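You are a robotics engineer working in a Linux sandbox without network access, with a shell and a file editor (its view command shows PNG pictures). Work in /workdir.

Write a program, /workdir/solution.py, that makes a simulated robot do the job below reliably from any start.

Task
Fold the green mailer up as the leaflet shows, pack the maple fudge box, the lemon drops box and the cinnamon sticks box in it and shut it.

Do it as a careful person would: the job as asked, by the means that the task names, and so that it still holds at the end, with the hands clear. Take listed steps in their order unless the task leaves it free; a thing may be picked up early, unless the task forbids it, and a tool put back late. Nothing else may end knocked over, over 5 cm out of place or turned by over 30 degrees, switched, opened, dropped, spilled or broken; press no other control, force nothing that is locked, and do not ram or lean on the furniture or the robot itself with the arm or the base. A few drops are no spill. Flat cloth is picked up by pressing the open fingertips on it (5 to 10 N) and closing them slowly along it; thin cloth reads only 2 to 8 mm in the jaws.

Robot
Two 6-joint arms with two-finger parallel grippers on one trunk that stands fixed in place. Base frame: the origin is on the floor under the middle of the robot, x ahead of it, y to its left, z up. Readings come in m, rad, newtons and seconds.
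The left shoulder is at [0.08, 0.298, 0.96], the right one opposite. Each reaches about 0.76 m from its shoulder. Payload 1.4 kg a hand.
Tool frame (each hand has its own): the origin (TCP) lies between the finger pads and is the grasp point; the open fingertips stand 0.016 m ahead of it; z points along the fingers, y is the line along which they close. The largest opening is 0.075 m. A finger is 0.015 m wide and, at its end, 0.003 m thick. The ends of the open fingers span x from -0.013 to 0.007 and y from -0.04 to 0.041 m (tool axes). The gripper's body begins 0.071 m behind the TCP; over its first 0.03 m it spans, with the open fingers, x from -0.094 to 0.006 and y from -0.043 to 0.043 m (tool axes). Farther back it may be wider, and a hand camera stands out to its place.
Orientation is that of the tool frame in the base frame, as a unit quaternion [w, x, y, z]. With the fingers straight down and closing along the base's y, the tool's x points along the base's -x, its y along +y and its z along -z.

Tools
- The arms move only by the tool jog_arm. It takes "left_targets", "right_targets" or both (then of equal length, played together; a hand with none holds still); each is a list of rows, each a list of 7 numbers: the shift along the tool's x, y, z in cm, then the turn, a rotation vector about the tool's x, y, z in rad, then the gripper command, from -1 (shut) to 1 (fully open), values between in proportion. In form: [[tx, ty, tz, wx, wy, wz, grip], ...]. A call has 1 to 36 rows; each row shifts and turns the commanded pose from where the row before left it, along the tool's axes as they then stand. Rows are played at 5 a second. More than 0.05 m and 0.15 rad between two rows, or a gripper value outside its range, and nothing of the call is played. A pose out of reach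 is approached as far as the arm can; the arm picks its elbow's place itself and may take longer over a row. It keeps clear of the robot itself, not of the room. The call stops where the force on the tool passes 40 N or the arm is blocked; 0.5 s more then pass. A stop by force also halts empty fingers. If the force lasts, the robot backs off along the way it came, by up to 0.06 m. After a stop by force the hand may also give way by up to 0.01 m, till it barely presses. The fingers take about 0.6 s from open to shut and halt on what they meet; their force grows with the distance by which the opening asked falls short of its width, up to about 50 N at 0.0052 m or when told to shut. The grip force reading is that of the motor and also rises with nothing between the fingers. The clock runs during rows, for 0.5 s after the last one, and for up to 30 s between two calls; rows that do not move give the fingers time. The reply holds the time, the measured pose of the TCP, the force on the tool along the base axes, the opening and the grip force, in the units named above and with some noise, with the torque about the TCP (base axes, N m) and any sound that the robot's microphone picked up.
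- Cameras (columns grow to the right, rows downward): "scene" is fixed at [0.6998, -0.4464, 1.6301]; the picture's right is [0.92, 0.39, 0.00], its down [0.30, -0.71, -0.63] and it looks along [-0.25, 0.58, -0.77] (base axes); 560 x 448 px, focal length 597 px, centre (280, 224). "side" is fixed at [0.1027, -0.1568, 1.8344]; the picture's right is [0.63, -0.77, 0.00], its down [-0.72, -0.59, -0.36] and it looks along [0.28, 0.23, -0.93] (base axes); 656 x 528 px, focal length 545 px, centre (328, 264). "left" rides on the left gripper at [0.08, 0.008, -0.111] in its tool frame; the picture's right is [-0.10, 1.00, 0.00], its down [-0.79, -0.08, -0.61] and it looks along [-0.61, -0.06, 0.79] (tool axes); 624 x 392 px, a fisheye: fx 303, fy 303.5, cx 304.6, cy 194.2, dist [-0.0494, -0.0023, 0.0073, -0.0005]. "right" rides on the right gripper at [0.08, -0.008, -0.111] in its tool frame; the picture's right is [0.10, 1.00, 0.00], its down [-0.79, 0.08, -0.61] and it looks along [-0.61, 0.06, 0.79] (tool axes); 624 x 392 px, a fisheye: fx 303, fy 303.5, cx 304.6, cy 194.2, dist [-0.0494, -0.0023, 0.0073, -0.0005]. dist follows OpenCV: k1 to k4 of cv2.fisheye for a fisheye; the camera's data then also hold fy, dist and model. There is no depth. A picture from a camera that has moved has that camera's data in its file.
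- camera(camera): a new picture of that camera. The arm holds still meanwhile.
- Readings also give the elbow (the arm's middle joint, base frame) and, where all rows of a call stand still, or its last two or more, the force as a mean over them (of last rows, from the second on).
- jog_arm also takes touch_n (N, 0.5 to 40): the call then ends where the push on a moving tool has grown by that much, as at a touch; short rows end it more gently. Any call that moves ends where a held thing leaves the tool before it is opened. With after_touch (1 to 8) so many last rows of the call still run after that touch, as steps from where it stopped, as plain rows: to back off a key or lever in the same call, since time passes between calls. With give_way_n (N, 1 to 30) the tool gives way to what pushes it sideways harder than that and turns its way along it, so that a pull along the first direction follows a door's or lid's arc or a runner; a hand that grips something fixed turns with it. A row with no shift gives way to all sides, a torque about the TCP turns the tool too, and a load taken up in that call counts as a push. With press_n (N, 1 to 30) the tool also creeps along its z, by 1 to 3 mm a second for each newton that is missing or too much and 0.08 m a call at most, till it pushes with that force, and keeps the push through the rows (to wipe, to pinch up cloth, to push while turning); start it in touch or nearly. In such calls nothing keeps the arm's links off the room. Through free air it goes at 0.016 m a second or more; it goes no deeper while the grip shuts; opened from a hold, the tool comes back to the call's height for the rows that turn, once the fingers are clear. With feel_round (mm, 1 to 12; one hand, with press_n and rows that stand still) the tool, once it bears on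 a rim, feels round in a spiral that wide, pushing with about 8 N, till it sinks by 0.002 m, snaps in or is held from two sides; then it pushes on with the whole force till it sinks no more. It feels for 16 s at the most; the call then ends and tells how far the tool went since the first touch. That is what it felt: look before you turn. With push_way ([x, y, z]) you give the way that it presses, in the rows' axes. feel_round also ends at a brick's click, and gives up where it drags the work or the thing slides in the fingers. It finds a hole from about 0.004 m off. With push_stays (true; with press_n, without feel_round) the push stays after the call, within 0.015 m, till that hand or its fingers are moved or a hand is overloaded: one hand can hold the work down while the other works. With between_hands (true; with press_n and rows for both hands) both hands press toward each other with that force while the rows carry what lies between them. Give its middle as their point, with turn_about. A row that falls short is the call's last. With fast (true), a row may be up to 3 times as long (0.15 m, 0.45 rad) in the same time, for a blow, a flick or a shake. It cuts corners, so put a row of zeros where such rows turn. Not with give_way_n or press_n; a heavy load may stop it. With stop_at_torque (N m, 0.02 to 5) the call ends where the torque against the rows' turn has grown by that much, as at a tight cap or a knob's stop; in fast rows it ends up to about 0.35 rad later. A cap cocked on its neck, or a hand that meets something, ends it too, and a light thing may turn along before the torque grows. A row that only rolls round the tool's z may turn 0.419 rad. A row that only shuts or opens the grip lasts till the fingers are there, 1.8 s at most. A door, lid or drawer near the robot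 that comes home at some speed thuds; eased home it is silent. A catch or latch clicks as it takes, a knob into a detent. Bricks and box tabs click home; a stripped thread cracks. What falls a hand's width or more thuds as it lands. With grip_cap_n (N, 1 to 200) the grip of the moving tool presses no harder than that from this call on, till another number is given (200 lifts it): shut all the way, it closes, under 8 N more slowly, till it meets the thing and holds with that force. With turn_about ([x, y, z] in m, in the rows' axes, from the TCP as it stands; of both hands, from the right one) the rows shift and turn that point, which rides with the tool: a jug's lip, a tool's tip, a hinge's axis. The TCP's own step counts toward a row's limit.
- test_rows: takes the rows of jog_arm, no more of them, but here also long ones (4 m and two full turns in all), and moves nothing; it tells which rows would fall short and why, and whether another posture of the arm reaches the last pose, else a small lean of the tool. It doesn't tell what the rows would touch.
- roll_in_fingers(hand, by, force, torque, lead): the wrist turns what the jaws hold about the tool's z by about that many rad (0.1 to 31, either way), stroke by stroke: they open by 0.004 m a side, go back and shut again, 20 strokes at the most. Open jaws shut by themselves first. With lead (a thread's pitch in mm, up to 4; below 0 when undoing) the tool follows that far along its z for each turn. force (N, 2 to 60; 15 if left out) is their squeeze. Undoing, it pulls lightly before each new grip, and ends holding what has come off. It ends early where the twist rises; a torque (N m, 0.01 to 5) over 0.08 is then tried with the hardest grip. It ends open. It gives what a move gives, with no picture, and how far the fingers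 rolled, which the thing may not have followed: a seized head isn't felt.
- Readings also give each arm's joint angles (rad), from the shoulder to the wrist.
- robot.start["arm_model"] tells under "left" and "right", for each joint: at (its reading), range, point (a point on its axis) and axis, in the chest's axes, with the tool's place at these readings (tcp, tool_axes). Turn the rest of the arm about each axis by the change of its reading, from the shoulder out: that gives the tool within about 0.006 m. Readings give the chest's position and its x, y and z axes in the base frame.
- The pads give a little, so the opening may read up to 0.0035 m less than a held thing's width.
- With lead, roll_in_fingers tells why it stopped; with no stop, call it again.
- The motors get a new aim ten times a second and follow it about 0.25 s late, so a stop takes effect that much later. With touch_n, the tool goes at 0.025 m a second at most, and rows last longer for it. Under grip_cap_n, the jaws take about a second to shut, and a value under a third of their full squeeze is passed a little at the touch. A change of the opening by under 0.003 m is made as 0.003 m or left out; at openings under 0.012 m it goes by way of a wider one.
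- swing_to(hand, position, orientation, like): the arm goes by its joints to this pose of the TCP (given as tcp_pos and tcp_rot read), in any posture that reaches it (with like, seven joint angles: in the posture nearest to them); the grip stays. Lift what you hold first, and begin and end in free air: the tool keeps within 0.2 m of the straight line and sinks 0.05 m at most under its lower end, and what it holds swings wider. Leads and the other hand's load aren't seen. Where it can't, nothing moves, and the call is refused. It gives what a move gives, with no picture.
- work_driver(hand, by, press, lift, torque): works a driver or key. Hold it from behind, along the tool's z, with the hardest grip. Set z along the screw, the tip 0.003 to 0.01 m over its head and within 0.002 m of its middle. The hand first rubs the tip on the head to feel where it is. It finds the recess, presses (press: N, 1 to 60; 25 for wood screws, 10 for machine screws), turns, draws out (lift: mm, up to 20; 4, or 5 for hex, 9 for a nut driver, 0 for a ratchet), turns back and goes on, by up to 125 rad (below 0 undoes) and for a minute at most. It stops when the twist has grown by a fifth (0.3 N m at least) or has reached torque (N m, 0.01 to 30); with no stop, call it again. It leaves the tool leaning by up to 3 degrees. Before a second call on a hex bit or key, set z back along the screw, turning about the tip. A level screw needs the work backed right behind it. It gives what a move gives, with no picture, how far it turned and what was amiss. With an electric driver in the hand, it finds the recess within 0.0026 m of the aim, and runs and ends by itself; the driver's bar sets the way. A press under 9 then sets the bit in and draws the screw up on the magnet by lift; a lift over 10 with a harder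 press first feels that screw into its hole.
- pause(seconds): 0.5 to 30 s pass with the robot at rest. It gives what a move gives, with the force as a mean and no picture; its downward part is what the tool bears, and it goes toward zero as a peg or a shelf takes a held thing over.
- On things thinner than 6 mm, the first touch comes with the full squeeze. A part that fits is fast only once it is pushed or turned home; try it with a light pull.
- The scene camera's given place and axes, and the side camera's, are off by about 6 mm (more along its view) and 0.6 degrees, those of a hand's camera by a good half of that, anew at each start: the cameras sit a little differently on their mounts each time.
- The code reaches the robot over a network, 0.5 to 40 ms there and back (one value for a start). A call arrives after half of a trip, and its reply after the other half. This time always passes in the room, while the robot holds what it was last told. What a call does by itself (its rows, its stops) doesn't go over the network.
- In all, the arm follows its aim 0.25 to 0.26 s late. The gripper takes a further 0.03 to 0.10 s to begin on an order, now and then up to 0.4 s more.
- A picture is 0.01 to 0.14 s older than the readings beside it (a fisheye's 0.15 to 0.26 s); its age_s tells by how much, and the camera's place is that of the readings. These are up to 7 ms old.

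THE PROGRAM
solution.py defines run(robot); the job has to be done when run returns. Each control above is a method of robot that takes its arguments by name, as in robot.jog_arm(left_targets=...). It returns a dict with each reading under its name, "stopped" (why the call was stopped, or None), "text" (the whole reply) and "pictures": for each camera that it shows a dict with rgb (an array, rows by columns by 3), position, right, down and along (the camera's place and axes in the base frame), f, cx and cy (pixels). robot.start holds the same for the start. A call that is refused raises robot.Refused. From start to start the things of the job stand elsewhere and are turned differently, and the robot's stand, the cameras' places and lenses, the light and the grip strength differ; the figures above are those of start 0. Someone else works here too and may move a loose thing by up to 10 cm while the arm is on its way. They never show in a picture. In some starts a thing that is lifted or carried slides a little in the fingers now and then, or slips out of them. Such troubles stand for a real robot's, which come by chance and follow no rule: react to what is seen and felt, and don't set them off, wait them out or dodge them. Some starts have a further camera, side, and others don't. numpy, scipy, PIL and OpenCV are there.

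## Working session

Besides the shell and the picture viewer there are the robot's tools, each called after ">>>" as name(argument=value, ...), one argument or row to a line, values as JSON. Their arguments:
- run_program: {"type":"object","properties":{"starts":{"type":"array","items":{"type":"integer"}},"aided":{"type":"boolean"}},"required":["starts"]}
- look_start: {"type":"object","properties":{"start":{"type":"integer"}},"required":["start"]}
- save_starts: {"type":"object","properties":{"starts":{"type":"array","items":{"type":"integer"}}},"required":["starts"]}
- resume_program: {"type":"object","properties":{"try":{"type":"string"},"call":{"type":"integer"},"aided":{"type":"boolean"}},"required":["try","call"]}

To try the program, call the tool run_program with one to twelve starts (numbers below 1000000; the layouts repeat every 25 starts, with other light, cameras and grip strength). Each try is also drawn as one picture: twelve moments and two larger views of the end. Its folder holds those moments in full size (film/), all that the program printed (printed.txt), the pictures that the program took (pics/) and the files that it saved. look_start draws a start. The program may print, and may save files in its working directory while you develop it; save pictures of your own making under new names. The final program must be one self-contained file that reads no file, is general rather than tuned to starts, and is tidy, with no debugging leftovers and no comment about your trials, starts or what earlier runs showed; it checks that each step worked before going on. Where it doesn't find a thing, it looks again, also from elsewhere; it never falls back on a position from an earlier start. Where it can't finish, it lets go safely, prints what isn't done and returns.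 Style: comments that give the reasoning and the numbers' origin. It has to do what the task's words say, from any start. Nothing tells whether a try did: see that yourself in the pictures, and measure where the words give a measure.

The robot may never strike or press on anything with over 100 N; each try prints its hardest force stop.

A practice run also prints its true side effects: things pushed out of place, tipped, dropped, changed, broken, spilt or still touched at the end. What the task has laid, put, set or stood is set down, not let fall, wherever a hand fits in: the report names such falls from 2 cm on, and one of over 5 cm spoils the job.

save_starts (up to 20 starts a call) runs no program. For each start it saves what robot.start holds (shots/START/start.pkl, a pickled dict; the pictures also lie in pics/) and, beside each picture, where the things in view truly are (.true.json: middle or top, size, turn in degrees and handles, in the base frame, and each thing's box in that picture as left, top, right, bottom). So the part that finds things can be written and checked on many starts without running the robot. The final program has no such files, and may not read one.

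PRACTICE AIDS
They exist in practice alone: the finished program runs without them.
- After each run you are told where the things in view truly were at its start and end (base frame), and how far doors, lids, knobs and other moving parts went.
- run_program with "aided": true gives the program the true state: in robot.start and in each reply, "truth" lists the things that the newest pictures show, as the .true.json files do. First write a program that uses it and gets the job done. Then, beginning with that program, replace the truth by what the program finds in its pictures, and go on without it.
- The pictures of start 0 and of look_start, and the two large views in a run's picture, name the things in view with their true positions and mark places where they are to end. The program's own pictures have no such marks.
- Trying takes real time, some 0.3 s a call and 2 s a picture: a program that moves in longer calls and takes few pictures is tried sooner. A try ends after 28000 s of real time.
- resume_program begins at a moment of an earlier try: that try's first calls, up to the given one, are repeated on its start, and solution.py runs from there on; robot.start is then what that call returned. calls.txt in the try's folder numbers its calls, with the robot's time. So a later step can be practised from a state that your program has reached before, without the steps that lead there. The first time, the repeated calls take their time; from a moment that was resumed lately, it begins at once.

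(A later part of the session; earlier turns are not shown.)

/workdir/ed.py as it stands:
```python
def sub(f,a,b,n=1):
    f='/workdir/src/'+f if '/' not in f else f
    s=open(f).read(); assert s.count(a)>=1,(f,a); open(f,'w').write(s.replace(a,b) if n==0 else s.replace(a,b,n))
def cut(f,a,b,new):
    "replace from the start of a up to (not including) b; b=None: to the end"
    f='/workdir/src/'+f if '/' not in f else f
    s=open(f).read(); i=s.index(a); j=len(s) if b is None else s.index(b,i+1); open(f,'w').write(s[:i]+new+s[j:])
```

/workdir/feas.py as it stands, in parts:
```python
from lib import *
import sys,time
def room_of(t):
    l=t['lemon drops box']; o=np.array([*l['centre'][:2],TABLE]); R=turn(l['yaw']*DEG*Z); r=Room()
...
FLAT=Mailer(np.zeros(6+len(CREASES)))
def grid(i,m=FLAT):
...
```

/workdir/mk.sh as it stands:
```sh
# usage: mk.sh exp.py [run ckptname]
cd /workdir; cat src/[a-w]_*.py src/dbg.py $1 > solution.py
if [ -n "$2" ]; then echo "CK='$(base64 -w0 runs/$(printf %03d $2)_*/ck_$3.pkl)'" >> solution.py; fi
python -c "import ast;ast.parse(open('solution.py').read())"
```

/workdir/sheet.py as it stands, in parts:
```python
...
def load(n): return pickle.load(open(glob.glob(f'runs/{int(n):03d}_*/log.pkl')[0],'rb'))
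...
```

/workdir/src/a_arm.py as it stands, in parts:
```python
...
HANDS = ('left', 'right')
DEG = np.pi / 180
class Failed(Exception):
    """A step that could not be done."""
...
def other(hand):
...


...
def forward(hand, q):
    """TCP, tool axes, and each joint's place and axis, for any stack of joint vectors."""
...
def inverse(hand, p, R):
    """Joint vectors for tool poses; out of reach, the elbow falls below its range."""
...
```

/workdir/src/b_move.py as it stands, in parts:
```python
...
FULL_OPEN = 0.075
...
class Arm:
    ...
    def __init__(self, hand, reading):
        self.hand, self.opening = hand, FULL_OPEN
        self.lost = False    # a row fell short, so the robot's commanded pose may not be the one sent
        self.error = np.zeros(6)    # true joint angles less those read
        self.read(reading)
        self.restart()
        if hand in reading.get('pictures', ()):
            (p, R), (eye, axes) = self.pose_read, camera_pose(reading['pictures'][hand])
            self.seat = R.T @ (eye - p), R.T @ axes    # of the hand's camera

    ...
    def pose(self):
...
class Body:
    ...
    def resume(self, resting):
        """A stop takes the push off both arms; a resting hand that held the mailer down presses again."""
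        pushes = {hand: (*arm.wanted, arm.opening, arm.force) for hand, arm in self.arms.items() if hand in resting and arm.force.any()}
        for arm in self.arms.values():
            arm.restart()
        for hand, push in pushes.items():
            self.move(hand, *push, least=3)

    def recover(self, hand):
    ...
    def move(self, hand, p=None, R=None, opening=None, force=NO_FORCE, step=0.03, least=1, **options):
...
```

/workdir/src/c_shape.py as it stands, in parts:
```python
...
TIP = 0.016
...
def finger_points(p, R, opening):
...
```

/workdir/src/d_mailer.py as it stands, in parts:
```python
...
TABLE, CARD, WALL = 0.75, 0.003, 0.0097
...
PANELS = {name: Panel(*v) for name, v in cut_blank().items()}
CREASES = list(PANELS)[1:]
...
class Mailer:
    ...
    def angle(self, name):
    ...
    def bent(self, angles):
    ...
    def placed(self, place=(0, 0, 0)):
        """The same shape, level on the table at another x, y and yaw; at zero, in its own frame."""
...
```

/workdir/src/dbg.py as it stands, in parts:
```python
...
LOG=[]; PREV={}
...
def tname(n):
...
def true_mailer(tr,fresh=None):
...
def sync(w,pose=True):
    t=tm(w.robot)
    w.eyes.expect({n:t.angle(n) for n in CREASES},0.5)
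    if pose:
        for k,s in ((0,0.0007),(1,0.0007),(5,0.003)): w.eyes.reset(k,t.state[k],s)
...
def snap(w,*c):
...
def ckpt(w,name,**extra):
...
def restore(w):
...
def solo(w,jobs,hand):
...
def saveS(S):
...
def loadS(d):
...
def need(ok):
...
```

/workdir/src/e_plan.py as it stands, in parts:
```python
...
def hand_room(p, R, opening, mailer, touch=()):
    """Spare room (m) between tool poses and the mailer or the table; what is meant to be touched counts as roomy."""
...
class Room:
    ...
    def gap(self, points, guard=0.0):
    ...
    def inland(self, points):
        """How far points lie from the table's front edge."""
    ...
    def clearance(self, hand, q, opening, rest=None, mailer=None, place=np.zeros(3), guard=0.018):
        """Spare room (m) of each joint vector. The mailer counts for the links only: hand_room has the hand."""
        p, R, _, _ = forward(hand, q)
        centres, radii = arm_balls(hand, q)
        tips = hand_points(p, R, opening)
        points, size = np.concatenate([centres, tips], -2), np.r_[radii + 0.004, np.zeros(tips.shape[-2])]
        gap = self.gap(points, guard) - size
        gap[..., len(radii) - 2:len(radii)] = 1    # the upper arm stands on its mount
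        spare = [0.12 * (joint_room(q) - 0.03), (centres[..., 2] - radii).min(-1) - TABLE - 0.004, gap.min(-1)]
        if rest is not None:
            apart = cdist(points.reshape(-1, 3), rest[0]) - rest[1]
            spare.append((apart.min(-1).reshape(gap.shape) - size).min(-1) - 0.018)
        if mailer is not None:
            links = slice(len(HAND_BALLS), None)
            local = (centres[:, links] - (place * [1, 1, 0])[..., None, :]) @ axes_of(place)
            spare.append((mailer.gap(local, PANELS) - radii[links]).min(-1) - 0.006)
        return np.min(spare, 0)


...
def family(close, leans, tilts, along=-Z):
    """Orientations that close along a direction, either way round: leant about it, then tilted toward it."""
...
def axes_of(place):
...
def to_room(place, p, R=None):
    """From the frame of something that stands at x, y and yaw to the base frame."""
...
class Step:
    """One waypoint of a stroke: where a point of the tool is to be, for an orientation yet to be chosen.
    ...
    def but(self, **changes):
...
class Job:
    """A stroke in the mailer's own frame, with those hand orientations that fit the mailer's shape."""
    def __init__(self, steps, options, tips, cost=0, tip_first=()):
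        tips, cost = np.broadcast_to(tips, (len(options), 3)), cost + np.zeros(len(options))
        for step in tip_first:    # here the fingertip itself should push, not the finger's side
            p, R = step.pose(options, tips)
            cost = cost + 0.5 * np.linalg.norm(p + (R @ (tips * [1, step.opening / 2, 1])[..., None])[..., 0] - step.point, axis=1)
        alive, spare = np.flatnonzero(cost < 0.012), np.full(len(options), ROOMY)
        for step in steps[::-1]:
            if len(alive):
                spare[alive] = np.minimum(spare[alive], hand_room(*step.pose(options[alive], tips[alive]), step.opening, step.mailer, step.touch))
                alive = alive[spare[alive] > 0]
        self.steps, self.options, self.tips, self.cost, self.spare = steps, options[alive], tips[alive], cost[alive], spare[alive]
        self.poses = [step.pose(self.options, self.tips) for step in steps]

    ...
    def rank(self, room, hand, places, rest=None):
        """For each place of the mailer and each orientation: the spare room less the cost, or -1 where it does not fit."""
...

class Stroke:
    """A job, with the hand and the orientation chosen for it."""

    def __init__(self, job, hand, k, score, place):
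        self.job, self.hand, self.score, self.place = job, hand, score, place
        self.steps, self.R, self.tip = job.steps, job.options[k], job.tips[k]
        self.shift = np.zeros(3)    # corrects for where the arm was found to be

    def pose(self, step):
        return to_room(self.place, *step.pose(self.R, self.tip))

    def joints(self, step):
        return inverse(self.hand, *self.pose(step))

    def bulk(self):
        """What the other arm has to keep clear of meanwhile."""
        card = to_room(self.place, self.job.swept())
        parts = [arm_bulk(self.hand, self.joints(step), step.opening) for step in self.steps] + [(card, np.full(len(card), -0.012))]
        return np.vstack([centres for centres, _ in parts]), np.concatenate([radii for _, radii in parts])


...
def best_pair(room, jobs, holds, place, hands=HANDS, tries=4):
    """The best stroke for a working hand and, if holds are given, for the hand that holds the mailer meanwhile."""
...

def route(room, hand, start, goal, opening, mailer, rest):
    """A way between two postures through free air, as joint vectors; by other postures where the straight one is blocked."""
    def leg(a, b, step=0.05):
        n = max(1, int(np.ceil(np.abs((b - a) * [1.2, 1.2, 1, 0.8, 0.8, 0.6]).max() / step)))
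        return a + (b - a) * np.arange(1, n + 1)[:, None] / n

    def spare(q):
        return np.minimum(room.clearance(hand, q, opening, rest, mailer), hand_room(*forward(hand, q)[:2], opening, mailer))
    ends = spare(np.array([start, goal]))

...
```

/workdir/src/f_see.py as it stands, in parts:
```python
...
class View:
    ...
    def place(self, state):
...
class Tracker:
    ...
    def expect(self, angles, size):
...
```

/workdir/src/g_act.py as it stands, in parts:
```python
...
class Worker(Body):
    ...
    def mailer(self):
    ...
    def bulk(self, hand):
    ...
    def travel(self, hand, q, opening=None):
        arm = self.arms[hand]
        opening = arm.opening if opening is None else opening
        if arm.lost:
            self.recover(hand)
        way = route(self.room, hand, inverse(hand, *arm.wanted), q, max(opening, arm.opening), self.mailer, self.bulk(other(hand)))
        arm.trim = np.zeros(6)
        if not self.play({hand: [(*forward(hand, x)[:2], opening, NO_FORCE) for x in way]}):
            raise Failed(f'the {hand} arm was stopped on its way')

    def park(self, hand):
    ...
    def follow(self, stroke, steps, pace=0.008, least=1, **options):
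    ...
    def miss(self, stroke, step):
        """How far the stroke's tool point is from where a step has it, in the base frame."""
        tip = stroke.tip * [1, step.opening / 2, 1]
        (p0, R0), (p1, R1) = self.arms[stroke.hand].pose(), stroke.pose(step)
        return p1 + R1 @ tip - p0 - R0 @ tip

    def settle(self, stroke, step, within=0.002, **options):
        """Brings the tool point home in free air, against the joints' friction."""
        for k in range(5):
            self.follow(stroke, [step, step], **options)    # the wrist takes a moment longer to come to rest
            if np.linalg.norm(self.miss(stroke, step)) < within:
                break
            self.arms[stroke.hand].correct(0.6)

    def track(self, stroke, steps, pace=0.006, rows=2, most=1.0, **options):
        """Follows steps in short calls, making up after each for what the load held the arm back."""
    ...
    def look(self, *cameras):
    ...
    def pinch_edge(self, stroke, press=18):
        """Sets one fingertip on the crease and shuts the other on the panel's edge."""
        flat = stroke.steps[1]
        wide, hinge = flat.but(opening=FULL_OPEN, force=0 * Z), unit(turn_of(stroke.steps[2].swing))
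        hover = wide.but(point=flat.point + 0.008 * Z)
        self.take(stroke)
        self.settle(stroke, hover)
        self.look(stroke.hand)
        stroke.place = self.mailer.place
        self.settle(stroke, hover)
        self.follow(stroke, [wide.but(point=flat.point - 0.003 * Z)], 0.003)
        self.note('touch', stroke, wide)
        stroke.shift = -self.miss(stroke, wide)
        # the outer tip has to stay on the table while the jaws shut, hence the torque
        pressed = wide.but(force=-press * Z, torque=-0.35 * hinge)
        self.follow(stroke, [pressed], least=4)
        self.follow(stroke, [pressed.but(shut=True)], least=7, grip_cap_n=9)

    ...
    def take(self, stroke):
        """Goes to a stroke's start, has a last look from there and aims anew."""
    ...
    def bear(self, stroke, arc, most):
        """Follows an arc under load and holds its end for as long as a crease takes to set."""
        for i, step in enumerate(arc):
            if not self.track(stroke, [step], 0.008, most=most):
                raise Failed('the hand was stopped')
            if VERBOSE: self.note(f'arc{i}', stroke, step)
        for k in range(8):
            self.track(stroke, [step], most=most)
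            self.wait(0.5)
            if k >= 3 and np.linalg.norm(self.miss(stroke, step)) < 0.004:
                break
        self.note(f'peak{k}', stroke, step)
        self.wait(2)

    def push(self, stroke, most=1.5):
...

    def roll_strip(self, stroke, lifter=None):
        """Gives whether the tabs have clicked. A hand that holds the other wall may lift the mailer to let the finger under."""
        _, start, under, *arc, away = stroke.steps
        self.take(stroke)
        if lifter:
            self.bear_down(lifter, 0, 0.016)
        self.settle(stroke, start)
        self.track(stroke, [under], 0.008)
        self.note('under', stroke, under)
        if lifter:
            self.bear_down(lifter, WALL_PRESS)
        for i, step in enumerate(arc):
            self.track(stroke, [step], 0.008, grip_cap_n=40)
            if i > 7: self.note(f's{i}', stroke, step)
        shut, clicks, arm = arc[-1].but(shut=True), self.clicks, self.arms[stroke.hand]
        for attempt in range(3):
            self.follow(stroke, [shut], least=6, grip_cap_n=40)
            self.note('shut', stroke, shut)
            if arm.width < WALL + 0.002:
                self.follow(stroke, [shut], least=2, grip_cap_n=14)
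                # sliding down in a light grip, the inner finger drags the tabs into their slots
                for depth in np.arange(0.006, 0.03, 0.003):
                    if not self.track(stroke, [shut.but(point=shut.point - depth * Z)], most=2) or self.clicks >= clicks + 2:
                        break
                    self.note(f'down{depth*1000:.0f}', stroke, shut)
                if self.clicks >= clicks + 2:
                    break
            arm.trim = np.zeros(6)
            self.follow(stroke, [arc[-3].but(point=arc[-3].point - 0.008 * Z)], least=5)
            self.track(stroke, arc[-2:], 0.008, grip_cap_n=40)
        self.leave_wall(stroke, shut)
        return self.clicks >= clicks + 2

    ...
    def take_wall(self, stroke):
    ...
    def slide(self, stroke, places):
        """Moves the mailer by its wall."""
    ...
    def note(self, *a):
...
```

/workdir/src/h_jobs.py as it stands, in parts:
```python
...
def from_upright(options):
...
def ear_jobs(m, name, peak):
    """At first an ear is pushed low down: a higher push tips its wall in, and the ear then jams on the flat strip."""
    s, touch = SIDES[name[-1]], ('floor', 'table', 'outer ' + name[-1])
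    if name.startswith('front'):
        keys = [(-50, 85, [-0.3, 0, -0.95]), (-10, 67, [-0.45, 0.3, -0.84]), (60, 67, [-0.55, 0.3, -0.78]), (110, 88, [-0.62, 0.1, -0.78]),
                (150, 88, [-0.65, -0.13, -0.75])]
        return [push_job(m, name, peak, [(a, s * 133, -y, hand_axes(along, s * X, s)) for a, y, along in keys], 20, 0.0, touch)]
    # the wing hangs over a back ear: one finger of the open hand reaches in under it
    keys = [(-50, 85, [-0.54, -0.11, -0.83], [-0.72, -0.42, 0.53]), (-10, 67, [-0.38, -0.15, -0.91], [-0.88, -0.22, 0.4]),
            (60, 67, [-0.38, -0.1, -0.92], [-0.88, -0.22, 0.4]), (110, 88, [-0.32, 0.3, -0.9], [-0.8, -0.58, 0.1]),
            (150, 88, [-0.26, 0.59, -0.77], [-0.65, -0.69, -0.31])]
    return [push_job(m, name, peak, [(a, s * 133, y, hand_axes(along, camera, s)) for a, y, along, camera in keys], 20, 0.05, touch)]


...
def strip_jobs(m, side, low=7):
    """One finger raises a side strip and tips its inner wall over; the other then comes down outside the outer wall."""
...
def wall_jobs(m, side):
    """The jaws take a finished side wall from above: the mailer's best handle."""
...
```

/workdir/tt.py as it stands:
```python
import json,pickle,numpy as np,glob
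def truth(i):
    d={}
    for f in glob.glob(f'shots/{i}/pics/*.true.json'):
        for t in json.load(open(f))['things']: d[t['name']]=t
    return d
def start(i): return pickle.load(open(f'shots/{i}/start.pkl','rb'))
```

```bash
cd /workdir && cut -c1-170 runs/049_start8/printed.txt | head -36; python sheet.py 49
```

```text
solo 7.0 [3, 3, 2, 2, 3, 3] left [0 0.5 -0.87] [0 -0.87 -0.5]
356 under: off [-3 -3 -2] F [-7 0 -2] Ft [13 -9 7] front~92 back~91 lid~-31 feL=87 beL=86 innerL=13 feR=-37 beR=-39 wingR=-5 topR=-5 innerR=5
374 s8: off [0 3 1] w 74.5 F [-3 1 5] Ft [3 -13 5] back~89 feL=90 beL=90 outerL=90 topL=52 innerL=44 moved [-1 -3 1]
376 s9: off [6 5 3] w 74.5 F [0 0 5] Ft [-1 -14 6] topL=66 innerL=48 moved [-1 -3 1]
377 s10: off [5 1 2] w 59.7 F [-1 1 4] Ft [-2 -14 7] outerL=86 topL=79 innerL=51 moved [-1 -3 1]
378 s11: off [9 3 3] w 48.3 F [2 0 5] Ft [-4 -12 6] topL=77 innerL=63 moved [-1 -3 1]
379 s12: off [8 1 -2] w 36.7 F [4 -1 1] Ft [-4 -14 10] outerL=89 innerL=80 moved [-1 -3 1]
  lag left 13 [0 -0.05 0 0.06 0.05 0]
Stopped: stopped in row 2 (left hand): the held thing left the tool; the comman
  lag right 122 [0.02 0.1 0.07 0.2 -0.07 0.05]
Stopped: stopped in row 2 (left hand): the held thing left the tool; the comman
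381 s13: off [-5 -1 -1] w 10.5 F [-1 0 0] topL=69 innerL=109 moved [-2 -4 1]
382 shut: off [-4 -2 -1] w 8.6 F [-4 -2 -2]  moved [-2 -4 1]
384 down6: off [-5 -2 -4] w 8.6 F [-4 -1 6] Ft [1 0 -3] outerL=90 moved [-2 -3 1]
385 down9: off [-5 -2 -5] w 8.6 F [-5 -4 14] Ft [1 1 -9]  moved [-2 -3 1]
386 down12: off [-4 10 -5] w 9.2 F [-4 -6 16] Ft [1 2 -12]  moved [-1 4 -1]
387 down15: off [-4 10 -5] rot [3 1 0] w 9.2 F [-2 -9 24] Ft [1 6 -18] topL=72 moved [-1 4 -1]
  KEY 388 heard click, click
CKPT wallL call 393
[0 0.1736 -0.9848] [0 -0.9848 -0.1736]
401 wall: off [-1 -1 0] w 8.9 F [1 0 4] front=90 topL=79 innerL=101 topR~-2 innerR~12
[0.344 0.191 -1.384] [0.345 0.19 -1.396]
solo 7.6 [9] right [0 0 1] [1 0 0]
440 peak7: off [-6 3 6] w 49.1 F [-3 2 4] beR=25 moved [-2 3 1]
443 away: off [-1 -1 -3] w 49.7 F [-1 -1 -3]  moved [-1 3 1]
solo 5.5 [24] right [0 0 1] [1 0 0]
476 peak5: off [2 2 -1] F [0 0 -3] Ft [2 -4 1] feR=152
479 away: off [-3 5 -1] F [-4 4 -2] feR=91
CKPT earsR call 480
solo 11.5 [4, 4, 4, 5, 3, 3] right [0 0.17 -0.98] [0 -0.98 -0.17]
487 under: off [1 0 -1] F [2 1 1] lid~-34 TILT2 moved [3 -7 0]
506 s8: off [3 1 -1] w 75.1 F [1 -1 2] Ft [5 -4 -1] lid~-33 topR~5 innerR~25 moved [2 -11 0]
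508 s9: off [-2 0 2] w 75.1 F [-3 2 2] Ft [9 -8 -1]  moved [2 -11 0]
509 s10: off [-2 0 2] w 60.2 F [0 1 2] Ft [3 -3 0]  moved [2 -11 0]
510 s11: off [1 1 -5] w 48.3 F [-7 6 -2] Ft [-3 3 2]  moved [2 -11 0]
511 s12: off [1 1 1] w 36.2 F [-6 7 0]  moved [2 -11 0]
[(0, 'left'), (1, 'left'), (2, 'right'), (3, 'right'), (4, 'scene'), (5, 'right')]
```

View /workdir/v/s.png

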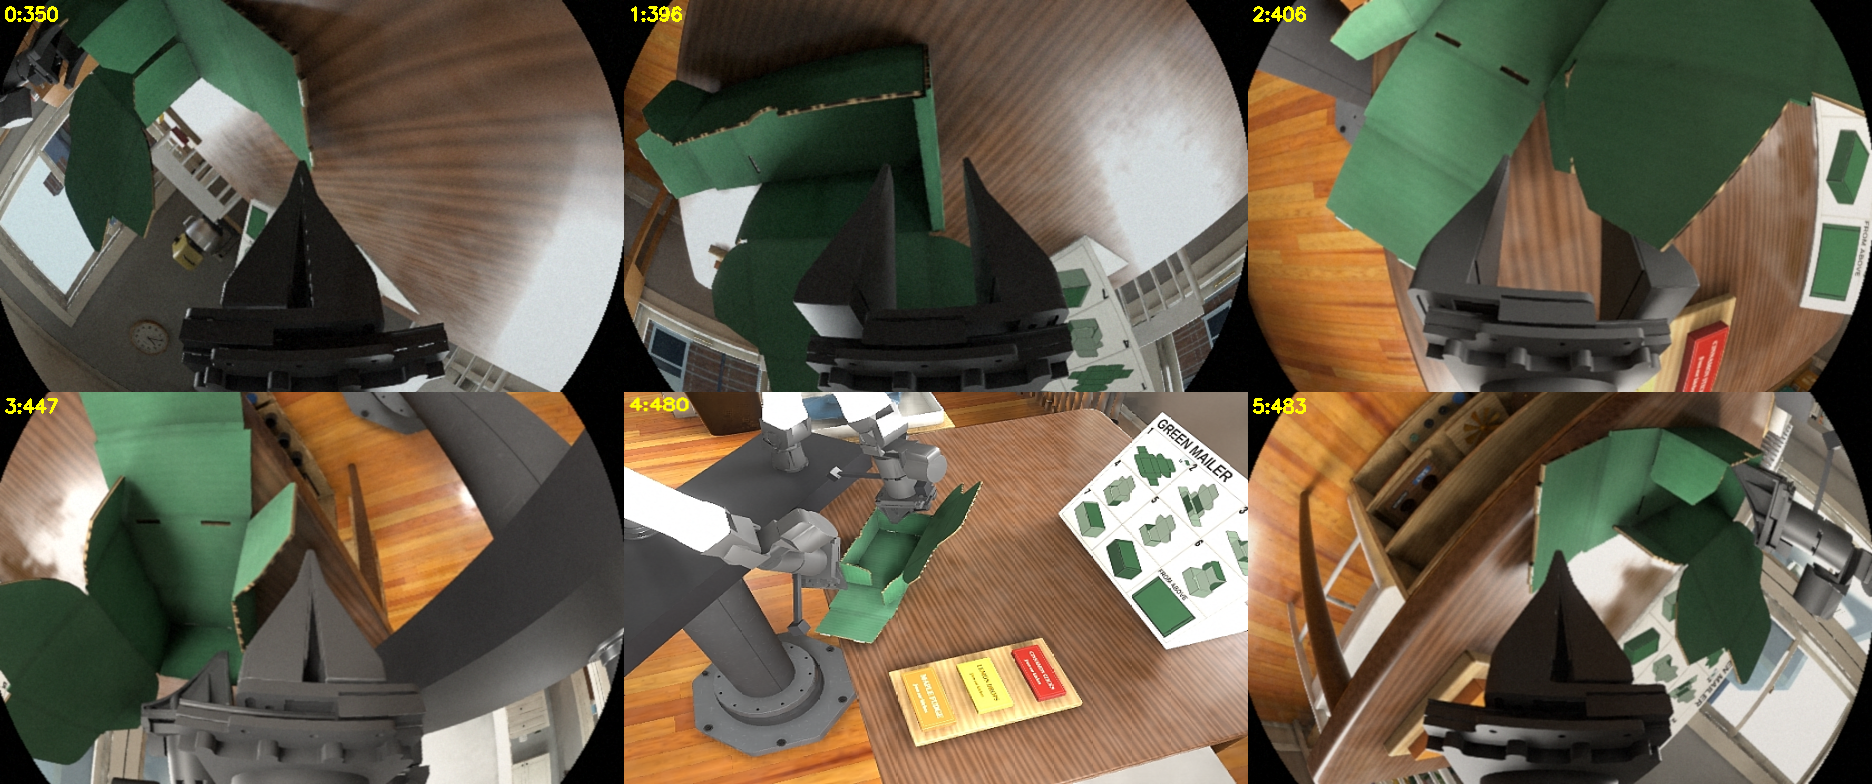

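```bash
cd /workdir && cat > t1.py <<'E'
from lib import *
import sys
def tr(run,a,b,hand,names,tip=None):
    for l in load(run):
        if a<=l['n']<=b and l['call']=='jog_arm':
            r=l['r']; M=true_mailer(l['truth'],l['fresh']); w,x,y,z=r[hand+'_tcp_rot']; R=Rotation.from_quat([x,y,z,w]).as_matrix(); p=np.array(r[hand+'_tcp_pos'])
            q=inverse(hand,p,R)+ERR[hand]; p,R=forward(hand,q)[:2]
            o=r[hand+'_grip_width']; T=[(M.axes.T@(p+R@[0,s*o/2,TIP]-M.origin)*1000).round(0) for s in (1,-1)]
            n=names[0]; Rf,t=M.frames[n]; U=[((M.origin+M.axes@v/1000-t)@Rf*1000).round(0) for v in T]
            print(l['n'],[round(M.angle(n)) for n in names],T,'on',U)
import pickle
d=pickle.load(open('runs/049_start8/ck_earsR.pkl','rb')); ERR={h:d['arms'][h]['error'] for h in HANDS}
tr(49,406,432,'right',['back ear R','back'])
E
python t1.py
```

```text
407 [-39, 89] [array([113, 97, 23]), array([133, 52, 17])] on [array([133, 78, -17]), array([120, 72, 31])]
408 [-39, 89] [array([124, 92, 20]), array([143, 46, 15])] on [array([139, 75, -6]), array([125, 70, 42])]
409 [-37, 89] [array([132, 86, 14]), array([149, 40, 11])] on [array([141, 69, 2]), array([127, 66, 49])]
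410 [-29, 89] [array([137, 79, 14]), array([152, 32, 13])] on [array([142, 69, 3]), array([132, 68, 52])]
411 [-23, 89] [array([141, 74, 10]), array([155, 26, 10])] on [array([144, 65, 4]), array([138, 65, 53])]
412 [-7, 89] [array([145, 61, 7]), array([157, 13, 10])] on [array([145, 62, 2]), array([151, 65, 52])]
413 [17, 89] [array([144, 44, 6]), array([155, -5, 9])] on [array([145, 61, -4]), array([170, 63, 40])]
414 [31, 89] [array([139, 34, 5]), array([150, -14, 7])] on [array([144, 60, -6]), array([178, 61, 30])]
415 [45, 89] [array([132, 26, 5]), array([143, -23, 7])] on [array([141, 60, -8]), array([184, 61, 19])]
416 [54, 89] [array([123, 7, 10]), array([138, -40, 5])] on [array([150, 65, 2]), array([197, 59, 17])]
417 [25, 89] [array([106, 7, 18]), array([126, -37, 6])] on [array([125, 73, 38]), array([162, 60, 70])]
418 [25, 89] [array([106, 11, 21]), array([127, -31, 7])] on [array([124, 76, 35]), array([160, 61, 64])]
419 [25, 89] [array([94, 13, 26]), array([118, -26, 6])] on [array([112, 81, 38]), array([150, 60, 63])]
420 [25, 89] [array([90, 15, 27]), array([116, -22, 6])] on [array([108, 82, 38]), array([147, 60, 60])]
421 [25, 89] [array([78, 20, 30]), array([107, -12, 6])] on [array([95, 85, 39]), array([134, 60, 55])]
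422 [25, 89] [array([76, 26, 31]), array([107, -3, 6])] on [array([90, 86, 34]), array([131, 60, 47])]
423 [25, 89] [array([72, 23, 29]), array([107, -1, 4])] on [array([88, 84, 38]), array([130, 58, 45])]
424 [25, 89] [array([69, 22, 30]), array([105, 0, 5])] on [array([86, 85, 40]), array([127, 60, 45])]
425 [25, 89] [array([66, 37, 33]), array([101, 16, 5])] on [array([77, 88, 28]), array([117, 60, 32])]
427 [25, 89] [array([66, 39, 34]), array([100, 17, 6])] on [array([76, 89, 26]), array([116, 61, 32])]
429 [25, 89] [array([66, 39, 35]), array([100, 17, 6])] on [array([76, 90, 26]), array([116, 61, 32])]
431 [25, 89] [array([67, 39, 35]), array([100, 17, 6])] on [array([77, 90, 26]), array([116, 61, 32])]
```

```bash
cd /workdir
python - <<'E'
from ed import *
sub('b_move.py',"""        for hand, push in pushes.items():
            self.move(hand, *push, least=3)
""","""        for hand, push in pushes.items():
            any(self.move(hand, *push, least=3) for _ in range(3))
""")
sub('h_jobs.py',"s * 133,","s * 129,",0)
sub('dbg.py',"    w.eyes.expect({n:t.angle(n) for n in CREASES},0.5)\n","    fr=LOG[-1]['fresh'] if LOG else [x['name'] for x in w.robot.start.get('truth') or []]\n    for n in CREASES: w.eyes.expect({n:t.angle(n)},0.5 if tname(n) in fr else 4)\n")
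cut('g_act.py',"    def roll_strip(","        for i, step in enumerate(arc):\n            self.track(stroke, [step], 0.008, grip_cap_n=40)",'''    def feel_table(self, stroke, step):
        """Touches the table under a step, and corrects the stroke's height by what was felt."""
        arm = self.arms[stroke.hand]
        low = step.but(point=step.point + (TABLE - 0.002 - step.point[2]) * Z, force=-3 * Z)
        self.follow(stroke, [low], least=4)
        stroke.shift = (finger_points(*arm.pose(), arm.width)[:, 2].min() - TABLE) * Z
        print('table', stroke.shift[2].round(4))

    def roll_strip(self, stroke):
        """Gives whether the tabs have clicked."""
        _, start, *arc, away = stroke.steps
        self.take(stroke)
        self.follow(stroke, [start])
        self.feel_table(stroke, start)
        self.settle(stroke, start)
        self.note('start', stroke, start)
''')
sub('g_act.py',"if i > 7: self.note(f's{i}', stroke, step)","if i in (0, 1, 4, 10, 13): self.note(f's{i}', stroke, step)")
sub('g_act.py',"            if arm.width < WALL + 0.002:\n","            if arm.width < WALL - 0.004:\n                raise Failed('the side wall is not in the jaws')\n            if arm.width < WALL + 0.002:\n")
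sub('g_act.py',"                    self.note(f'down{depth*1000:.0f}', stroke, shut)\n","                self.note(f'down{depth*1000:.0f}', stroke, shut)\n")
sub('g_act.py',"        return p1 + R1 @ tip - p0 - R0 @ tip","        return p1 + R1 @ tip - p0 - R0 @ tip")
sub('g_act.py',"if np.linalg.norm(self.miss(stroke, step)) < within:","if np.linalg.norm(self.miss(stroke, step) + stroke.shift) < within:")
E
cat > src/e28.py <<'E'
def main(w):
    ex=restore(w); sync(w)
    P=np.array([.345,.19,-80*DEG]); m=w.mailer.placed()
    _,_,H=best_pair(w.room,strip_jobs(m.bent({'front ear R':87,'back ear R':87}),'R'),wall_jobs(m,'L'),P,['right']); H.place=w.mailer.place
    w.take_wall(H); w.slide(H,np.linspace(H.place,P,6)); sync(w)
    for wall in('back','front'):
        w.push(solo(w,ear_jobs(w.mailer.placed(),wall+' ear R',152),'right')); sync(w); need(w.mailer.angle(wall+' ear R')>75)
    ckpt(w,'earsR',H=saveS(H))
    S=solo(w,strip_jobs(w.mailer.placed(),'R'),'right'); need(w.roll_strip(S)); sync(w); w.park('right'); snap(w); ckpt(w,'tray',H=saveS(H))
E
sed -i "s/^        self.note('under', stroke, under)$//" src/g_act.py
python - <<'E'
from ed import *
sub('g_act.py',"""        self.look(stroke.hand)
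        stroke.place = self.mailer.place

    def bear(""","""        before = self.arms[stroke.hand].pose()[0]
        self.look(stroke.hand)
        print('look moved hand by', ((self.arms[stroke.hand].pose()[0] - before) * 1000).round(1))
        stroke.place = self.mailer.place

    def bear(""")
E
sh mk.sh src/e28.py 49 wallL
```

```text
(no output)
```

>>> resume_program(
  try="049_start8",
  call=393,
  aided=true,
)

```text
start 8: the program ran to its end; ended at 727 s after 150 calls; force stops 1, the hardest at 40 N; side effects: gift mailer left side is still touched; gift mailer left inner is still touched; picture: runs/050_start8/film.png
truly, at the start (base frame, m): green mailer middle [0.401, 0.186, 0.751], turned -44.0 degrees; maple fudge box middle [0.581, -0.098, 0.774], turned -45.0 degrees; green mailer inside top [0.404, 0.189, 0.753], turned -44.0 degrees; lemon drops box middle [0.643, -0.035, 0.774], turned -45.0 degrees; cinnamon sticks box middle [0.706, 0.027, 0.774], turned -45.0 degrees; green mailer left outer wall middle [0.308, 0.275, 0.751], turned to -0.0 degrees (shut 90.0, open 0.0); green mailer left front ear middle [0.255, 0.2, 0.751], turned to -0.0 degrees (shut 90.0, open 0.0); green mailer left wall top middle [0.279, 0.302, 0.751], turned to 0.0 degrees (shut 90.0, open 0.0); green mailer left inner wall middle [0.252, 0.328, 0.751], turned to 0.0 degrees (shut 90.0, open 0.0); green mailer left back ear middle [0.38, 0.331, 0.751], turned to 0.0 degrees (shut 90.0, open 0.0); green mailer front wall middle [0.338, 0.12, 0.751], turned to 0.0 degrees (shut 90.0, open 0.0); green mailer back wall middle [0.465, 0.253, 0.751], turned to -0.0 degrees (shut 90.0, open 0.0); green mailer right front ear middle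 [0.422, 0.041, 0.751], turned to -0.0 degrees (shut 90.0, open 0.0); green mailer left lid wing middle [0.448, 0.393, 0.751], turned to 0.0 degrees (shut 90.0, open 0.0); green mailer right outer wall middle [0.495, 0.097, 0.751], turned to -0.0 degrees (shut 90.0, open 0.0); green mailer lid middle [0.527, 0.318, 0.751], turned to -0.0 degrees (shut 90.0, open 0.0)
truly, at the end (base frame, m): green mailer middle [0.348, 0.191, 0.751], turned -79.0 degrees; maple fudge box middle [0.581, -0.098, 0.774], turned -45.0 degrees; green mailer inside top [0.352, 0.191, 0.753], turned -79.0 degrees; lemon drops box middle [0.643, -0.035, 0.774], turned -45.0 degrees; cinnamon sticks box middle [0.706, 0.027, 0.774], turned -45.0 degrees; green mailer left front ear middle [0.3, 0.273, 0.786], turned to 89.6 degrees (shut 90.0, open 0.0); green mailer left inner wall middle [0.331, 0.276, 0.789], turned to 100.5 degrees (shut 90.0, open 0.0); green mailer left outer wall middle [0.33, 0.282, 0.787], turned to 90.1 degrees (shut 90.0, open 0.0); green mailer left wall top middle [0.331, 0.279, 0.823], turned to 79.8 degrees (shut 90.0, open 0.0); green mailer left back ear middle [0.362, 0.285, 0.786], turned to 89.6 degrees (shut 90.0, open 0.0); green mailer front wall middle [0.293, 0.179, 0.787], turned to 89.9 degrees (shut 90.0, open 0.0); green mailer back wall middle [0.405, 0.202, 0.787], turned to 88.8 degrees (shut 90.0, open 0.0); green mailer left lid wing middle [0.418, 0.315, 0.864], turned to 1.1 degrees (shut 90.0, open 0.0); green mailer lid middle [0.44, 0.209, 0.864], turned to -39.0 degrees (shut 90.0, open 0.0); green mailer right inner wall middle [0.365, 0.106, 0.789], turned to 99.4 degrees (shut 90.0, open 0.0); green mailer right front ear middle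 [0.335, 0.096, 0.786], turned to 89.5 degrees (shut 90.0, open 0.0)
truly, parts that move: green mailer left outer wall turns from 90 (shut) to 0 (open) degrees: -0 at the start, -0 to 90.3 on the way, 90.1 at the end; green mailer left front ear turns from 90 (shut) to 0 (open) degrees: -0 at the start, -0 to 90 on the way, 89.6 at the end; green mailer left wall top turns from 90 (shut) to 0 (open) degrees: 0 at the start, -0.6 to 80 on the way, 79.8 at the end; green mailer left inner wall turns from 90 (shut) to 0 (open) degrees: 0 at the start, 0 to 110.1 on the way, 100.5 at the end; green mailer left back ear turns from 90 (shut) to 0 (open) degrees: 0 at the start, 0 to 90 on the way, 89.6 at the end; green mailer front wall turns from 90 (shut) to 0 (open) degrees: 0 at the start, 0 to 92.4 on the way, 89.9 at the end; green mailer back wall turns from 90 (shut) to 0 (open) degrees: -0 at the start, -0 to 91 on the way, 88.8 at the end; green mailer right front ear turns from 90 (shut) to 0 (open) degrees: -0 at the start, -37 to 158.4 on the way, 89.5 at the end
look moved hand by [-6.5 -1.9 0.6]
402 wall: off [0 0 -2] w 8.9 F [0 -3 2] front=90 back=89 lid=-32 feL=90 beL=90 outerL=90 topL=79 innerL=101 feR=-37 beR=-39 wingR~-5 innerR~12
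solo 5.2 [9] right [0 0 1] [1 0 0]
look moved hand by [4.4 4.6 6.6]
445 peak7: off [-5 6 7] w 49.1 F [-2 1 1] Ft [-4 6 -2] beR=138 moved [-3 6 3]
448 away: off [1 0 -5] w 49.7 F [-2 2 -1] Ft [3 -7 -2] beR=82 moved [-2 5 2]
solo 7.4 [26] right [-0.16 0 0.99] [0.99 0 0.16]
look moved hand by [5.2 -7.1 -5.1]
475 peak3: off [-2 -3 -1] F [-2 6 -2] Ft [2 -5 2] feR=157
478 away: off [-2 4 -1] F [-4 4 -3] feR=93
CKPT earsR call 478
solo 11.5 [4, 4, 4, 5, 3, 3] right [0 0.17 -0.98] [0 -0.98 -0.17]
look moved hand by [3.5 3.7 4.4]
table -0.015
485 start: off [0 1 -15] F [1 -5 -1] 
487 s0: off [16 -2 -17] F [7 1 -1] Ft [-10 -7 -1] 
488 s1: off [24 -2 -23] rot [-2 -4 -3] F [18 -1 5] Ft [-10 -5 -4] 
  lag right 81 [0.08 -0.05 -0.04 -0.11 0.17 -0.05]
495 s4: off [0 -1 -16] F [2 1 -2] outerR=22 topR=9 innerR=34 moved [-3 1 0]
507 s10: off [-4 0 -14] w 74.8 F [-5 4 3] beR=89 outerR=88 topR=92 innerR=44 moved [-3 1 0]
510 s13: off [-15 1 -13] w 35.9 F [-10 6 0] Ft [-4 7 0] feR=90 topR=98 innerR=64
  lag right 23 [0 0.05 -0.03 0.06 -0.04 0]
Stopped: stopped in row 2 (right hand): the held thing left the tool; the comma
  lag left 39 [0.01 0.06 0.04 0.03 -0.03 -0.06]
Stopped: stopped in row 1 (right hand): the held thing left the tool; the comma
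514 shut: off [-1 2 -14] w 8.6 F [7 -9 0] topR=71 innerR=109 moved [1 2 0]
  lag right 76 [0 0.14 0.05 -0.17 0.01 0.03]
  lag right 89 [0 0.16 0.05 -0.19 0.01 0.03]
523 down27: off [-1 -2 -21] w 8.6 F [2 -3 30] Ft [-1 2 -20] outerR=90 moved [1 2 0]
  lag right 31 [0 -0.05 -0.03 0.07 -0.01 -0.02]
Stopped: stopped in row 2 (right hand): the force on the tool passed its limit 
529 shut: off [-1 0 -15] w 8.6 F [7 -8 1] Ft [-1 4 2] back~88
  KEY 538 heard click, click
538 down27: off [0 -1 -30] w 10.3 F [3 -4 25] Ft [4 1 -19] topR=80 innerR=100
CKPT tray call 543
```

```bash
cd /workdir
python - <<'E'
from ed import *
sub('g_act.py',"""        self.feel_table(stroke, start)
""","""        if self.room.inland(to_room(stroke.place, start.point)) > 0.02:
            self.feel_table(stroke, start)
""")
sub('e_plan.py',"        self.steps, self.options, self.tips, self.cost, self.spare = steps,","        self.kept, self.offered = alive, len(options)\n        self.steps, self.options, self.tips, self.cost, self.spare = steps,")
sub('e_plan.py',"""class Stroke:
""","""def offered_ranks(job, room, hand, places):
    \"\"\"A job's ranks in the order of the orientations that it was offered.\"\"\"
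    score = np.full(places.shape[:-1] + (job.offered,), -1.0)
    score[..., job.kept] = job.rank(room, hand, places)
    return score


class Stroke:
""")
sub('e_plan.py',"def route(room, hand, start, goal, opening, mailer, rest):","def route(room, hand, start, goal, opening, mailer, rest, load=None):")
sub('e_plan.py',"""        return np.minimum(room.clearance(hand, q, opening, rest, mailer), hand_room(*forward(hand, q)[:2], opening, mailer))
""","""        p, R, _, _ = forward(hand, q)
        gaps = [room.clearance(hand, q, opening, rest, mailer), hand_room(p, R, opening, mailer)]
        if load is not None:
            points = p[:, None] + load @ np.swapaxes(R, -1, -2)
            gaps += [gap.min(-1) - 0.005 for gap in (room.gap(points), mailer.gap(points, PANELS), points[..., 2] - TABLE)]
        return np.min(gaps, 0)
""")
sub('g_act.py',"self.mailer, self.bulk(other(hand)))\n        arm.trim","self.mailer, self.bulk(other(hand)), arm.carried)\n        arm.trim")
sub('b_move.py',"        self.error = np.zeros(6)","        self.carried = None    # points of the box in its jaws, in tool axes\n        self.error = np.zeros(6)")
E
cat > src/i_pack.py <<'E'


# ----------------------------------------------------------------- packing
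# The three boxes, in the task's order (length, width, m). They only fit as a stack.
BOXES = {'maple fudge': (0.115, 0.052), 'lemon drops': (0.100, 0.054), 'cinnamon sticks': (0.108, 0.045)}
BOX_HEIGHT = 0.016
STACK_AT = np.array([0, -0.002, 0])    # a little to the front, so that the hand clears the lid


def box_grips():
    """Grips across a box's width, as orientations, tool points (the middle of its underside) and costs."""
    options, along = family(Y, range(-60, 61, 5), [0]), np.array([0, -12, 12, -22, 22, -32, 32]) / 1000
    options, along = np.repeat(options, len(along), 0), np.tile(along, len(options))
    lowest = finger_points(0 * options[:, 0], options, 0)[..., 2].min(-1)
    tcp = along[:, None] * X + (0.0045 - lowest)[:, None] * Z
    return options, -np.einsum('nji,nj->ni', options, tcp), 0.1 * np.abs(along) + 0.00004 * from_upright(options)


GRIPS = box_grips()


class Box:
    def __init__(self, name):
        self.name, (self.length, self.width) = name, BOXES[name]
        self.place, self.bottom = None, None
        self.half = np.array([self.length, self.width, 0]) / 2
        self.points = np.array([self.half * [x, y, 0] + z * Z for x in (-1, -0.5, 0, 0.5, 1) for y in (-1, 1) for z in (0, BOX_HEIGHT)])

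    def block(self):
        return np.r_[self.place[:2], self.bottom], axes_of(self.place), -self.half, self.half + BOX_HEIGHT * Z


def set_job(bottom):
    """Taking a box from a level top, or putting it there."""
    low = Step(bottom * Z, FULL_OPEN, None, ('table',))
    return Job([low.but(point=low.point + 0.05 * Z), low], *GRIPS)


def stack_job(m, box, level):
    low = Step(STACK_AT + (TABLE + CARD + level * BOX_HEIGHT) * Z, box.width + 0.006, m, ('front', 'back', 'floor', 'table'))
    return Job([low.but(point=STACK_AT + (TABLE + 0.095) * Z), low.but(point=STACK_AT + (TABLE + 0.06) * Z), low], *GRIPS)


def grip_stroke(job, hand, grip, score, place):
    return Stroke(job, hand, np.flatnonzero(job.kept == grip)[0], score, place)


def plan_transfer(room, mailer, box, level):
    """Strokes that take a box and put it down: in the mailer if one grip suits both ends, else where such a grip can take it again."""
    fetch, stack, table = set_job(box.bottom), stack_job(mailer.placed(), box, level), set_job(TABLE)
    ends = np.array([box.place, box.place + np.pi * Z])
    fetching = {hand: offered_ranks(fetch, room, hand, ends) for hand in HANDS}
    stacking = {hand: offered_ranks(stack, room, hand, mailer.place) for hand in HANDS}
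    score, hand, end, grip = max((both.max(), hand, *np.unravel_index(both.argmax(), both.shape))
                                 for hand in HANDS for both in [np.minimum(fetching[hand], stacking[hand])])
    if score > -0.002:
        return grip_stroke(fetch, hand, grip, score, ends[end]), grip_stroke(stack, hand, grip, score, mailer.place), True
    spots = room.free_spots(mailer, box)
    best = (-1, None, None)
    for spot in spots:
        both = np.array([spot, spot + np.pi * Z])
        there = {hand: offered_ranks(table, room, hand, both) for hand in HANDS}
        again = max(np.minimum(there[hand], stacking[hand] + 0.005).max() for hand in HANDS)
        for hand in HANDS:
            scores = np.minimum(fetching[hand][:, None], np.minimum(there[hand], again))
            if scores.max() > best[0]:
                end, way, grip = np.unravel_index(scores.argmax(), scores.shape)
                best = (scores.max(), grip_stroke(fetch, hand, grip, scores.max(), ends[end]), grip_stroke(table, hand, grip, scores.max(), both[way]))
    if best[1] is None:
        raise Failed(f'the {box.name} box is out of reach')
    return best[1], best[2], False
E
cat > t1.py <<'E'
from feas import *
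T=FLAT.bent({'front':90,'back':89,'lid':-36,**{f'{p} {s}':90 for p in('front ear','back ear','outer','top','inner') for s in 'LR'}})
for lv,n in enumerate(BOXES):
    b=Box(n); t0=time.time(); j=stack_job(T,b,lv); print(n,len(j.options),round(time.time()-t0,2))
    sc_=j.spare-j.cost
    for k in np.argsort(-sc_)[:12:2]: print('  ',j.options[k][:,2].round(2),j.options[k][:,0].round(2),((j.poses[-1][0][k]-TABLE*Z)*1000).round(0),round(j.spare[k]*1000,1))
    print('  leans',sorted(set(from_upright(j.options[j.spare>0.002]).round())))
E
python t1.py
```

```text
maple fudge 64 0.25
   [0 0 -1] [-1 0 0] [0 -2 23] 3.3
   [-0.09 0 -1] [1 0 -0.09] [0 -2 24] 3.4
   [0 0 -1] [-1 0 0] [-12 -2 23] 3.7
   [-0.17 0 -0.98] [0.98 0 -0.17] [0 -2 24] 2.7
   [0.09 0 -1] [-1 0 -0.09] [-12 -2 24] 3.4
   [-0.09 0 -1] [1 0 -0.09] [-12 -2 24] 3.4
  leans [np.float64(0.0), np.float64(5.0), np.float64(10.0)]
lemon drops 144 0.28
   [0 0 -1] [-1 0 0] [0 -2 39] 11.1
   [-0.09 0 -1] [1 0 -0.09] [0 -2 40] 11.1
   [0.17 0 -0.98] [-0.98 0 -0.17] [0 -2 40] 11.1
   [-0.26 0 -0.97] [0.97 0 -0.26] [0 -2 41] 11.1
   [0 0 -1] [-1 0 0] [-12 -2 39] 11.1
   [-0.09 0 -1] [1 0 -0.09] [-12 -2 40] 11.1
  leans [np.float64(0.0), np.float64(5.0), np.float64(10.0), np.float64(15.0), np.float64(20.0), np.float64(25.0), np.float64(30.0), np.float64(35.0), np.float64(40.0)]
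cinnamon sticks 210 0.32
   [0 0 -1] [-1 0 0] [0 -2 55] 12.0
   [0.09 0 -1] [-1 0 -0.09] [0 -2 56] 12.0
   [-0.09 0 -1] [1 0 -0.09] [0 -2 56] 12.0
   [0.17 0 -0.98] [-0.98 0 -0.17] [0 -2 56] 12.0
   [-0.17 0 -0.98] [-0.98 0 0.17] [0 -2 56] 12.0
   [-0.26 0 -0.97] [0.97 0 -0.26] [0 -2 57] 12.0
  leans [np.float64(0.0), np.float64(5.0), np.float64(10.0), np.float64(15.0), np.float64(20.0), np.float64(25.0), np.float64(30.0), np.float64(35.0), np.float64(40.0), np.float64(45.0), np.float64(50.0), np.float64(55.0)]
```

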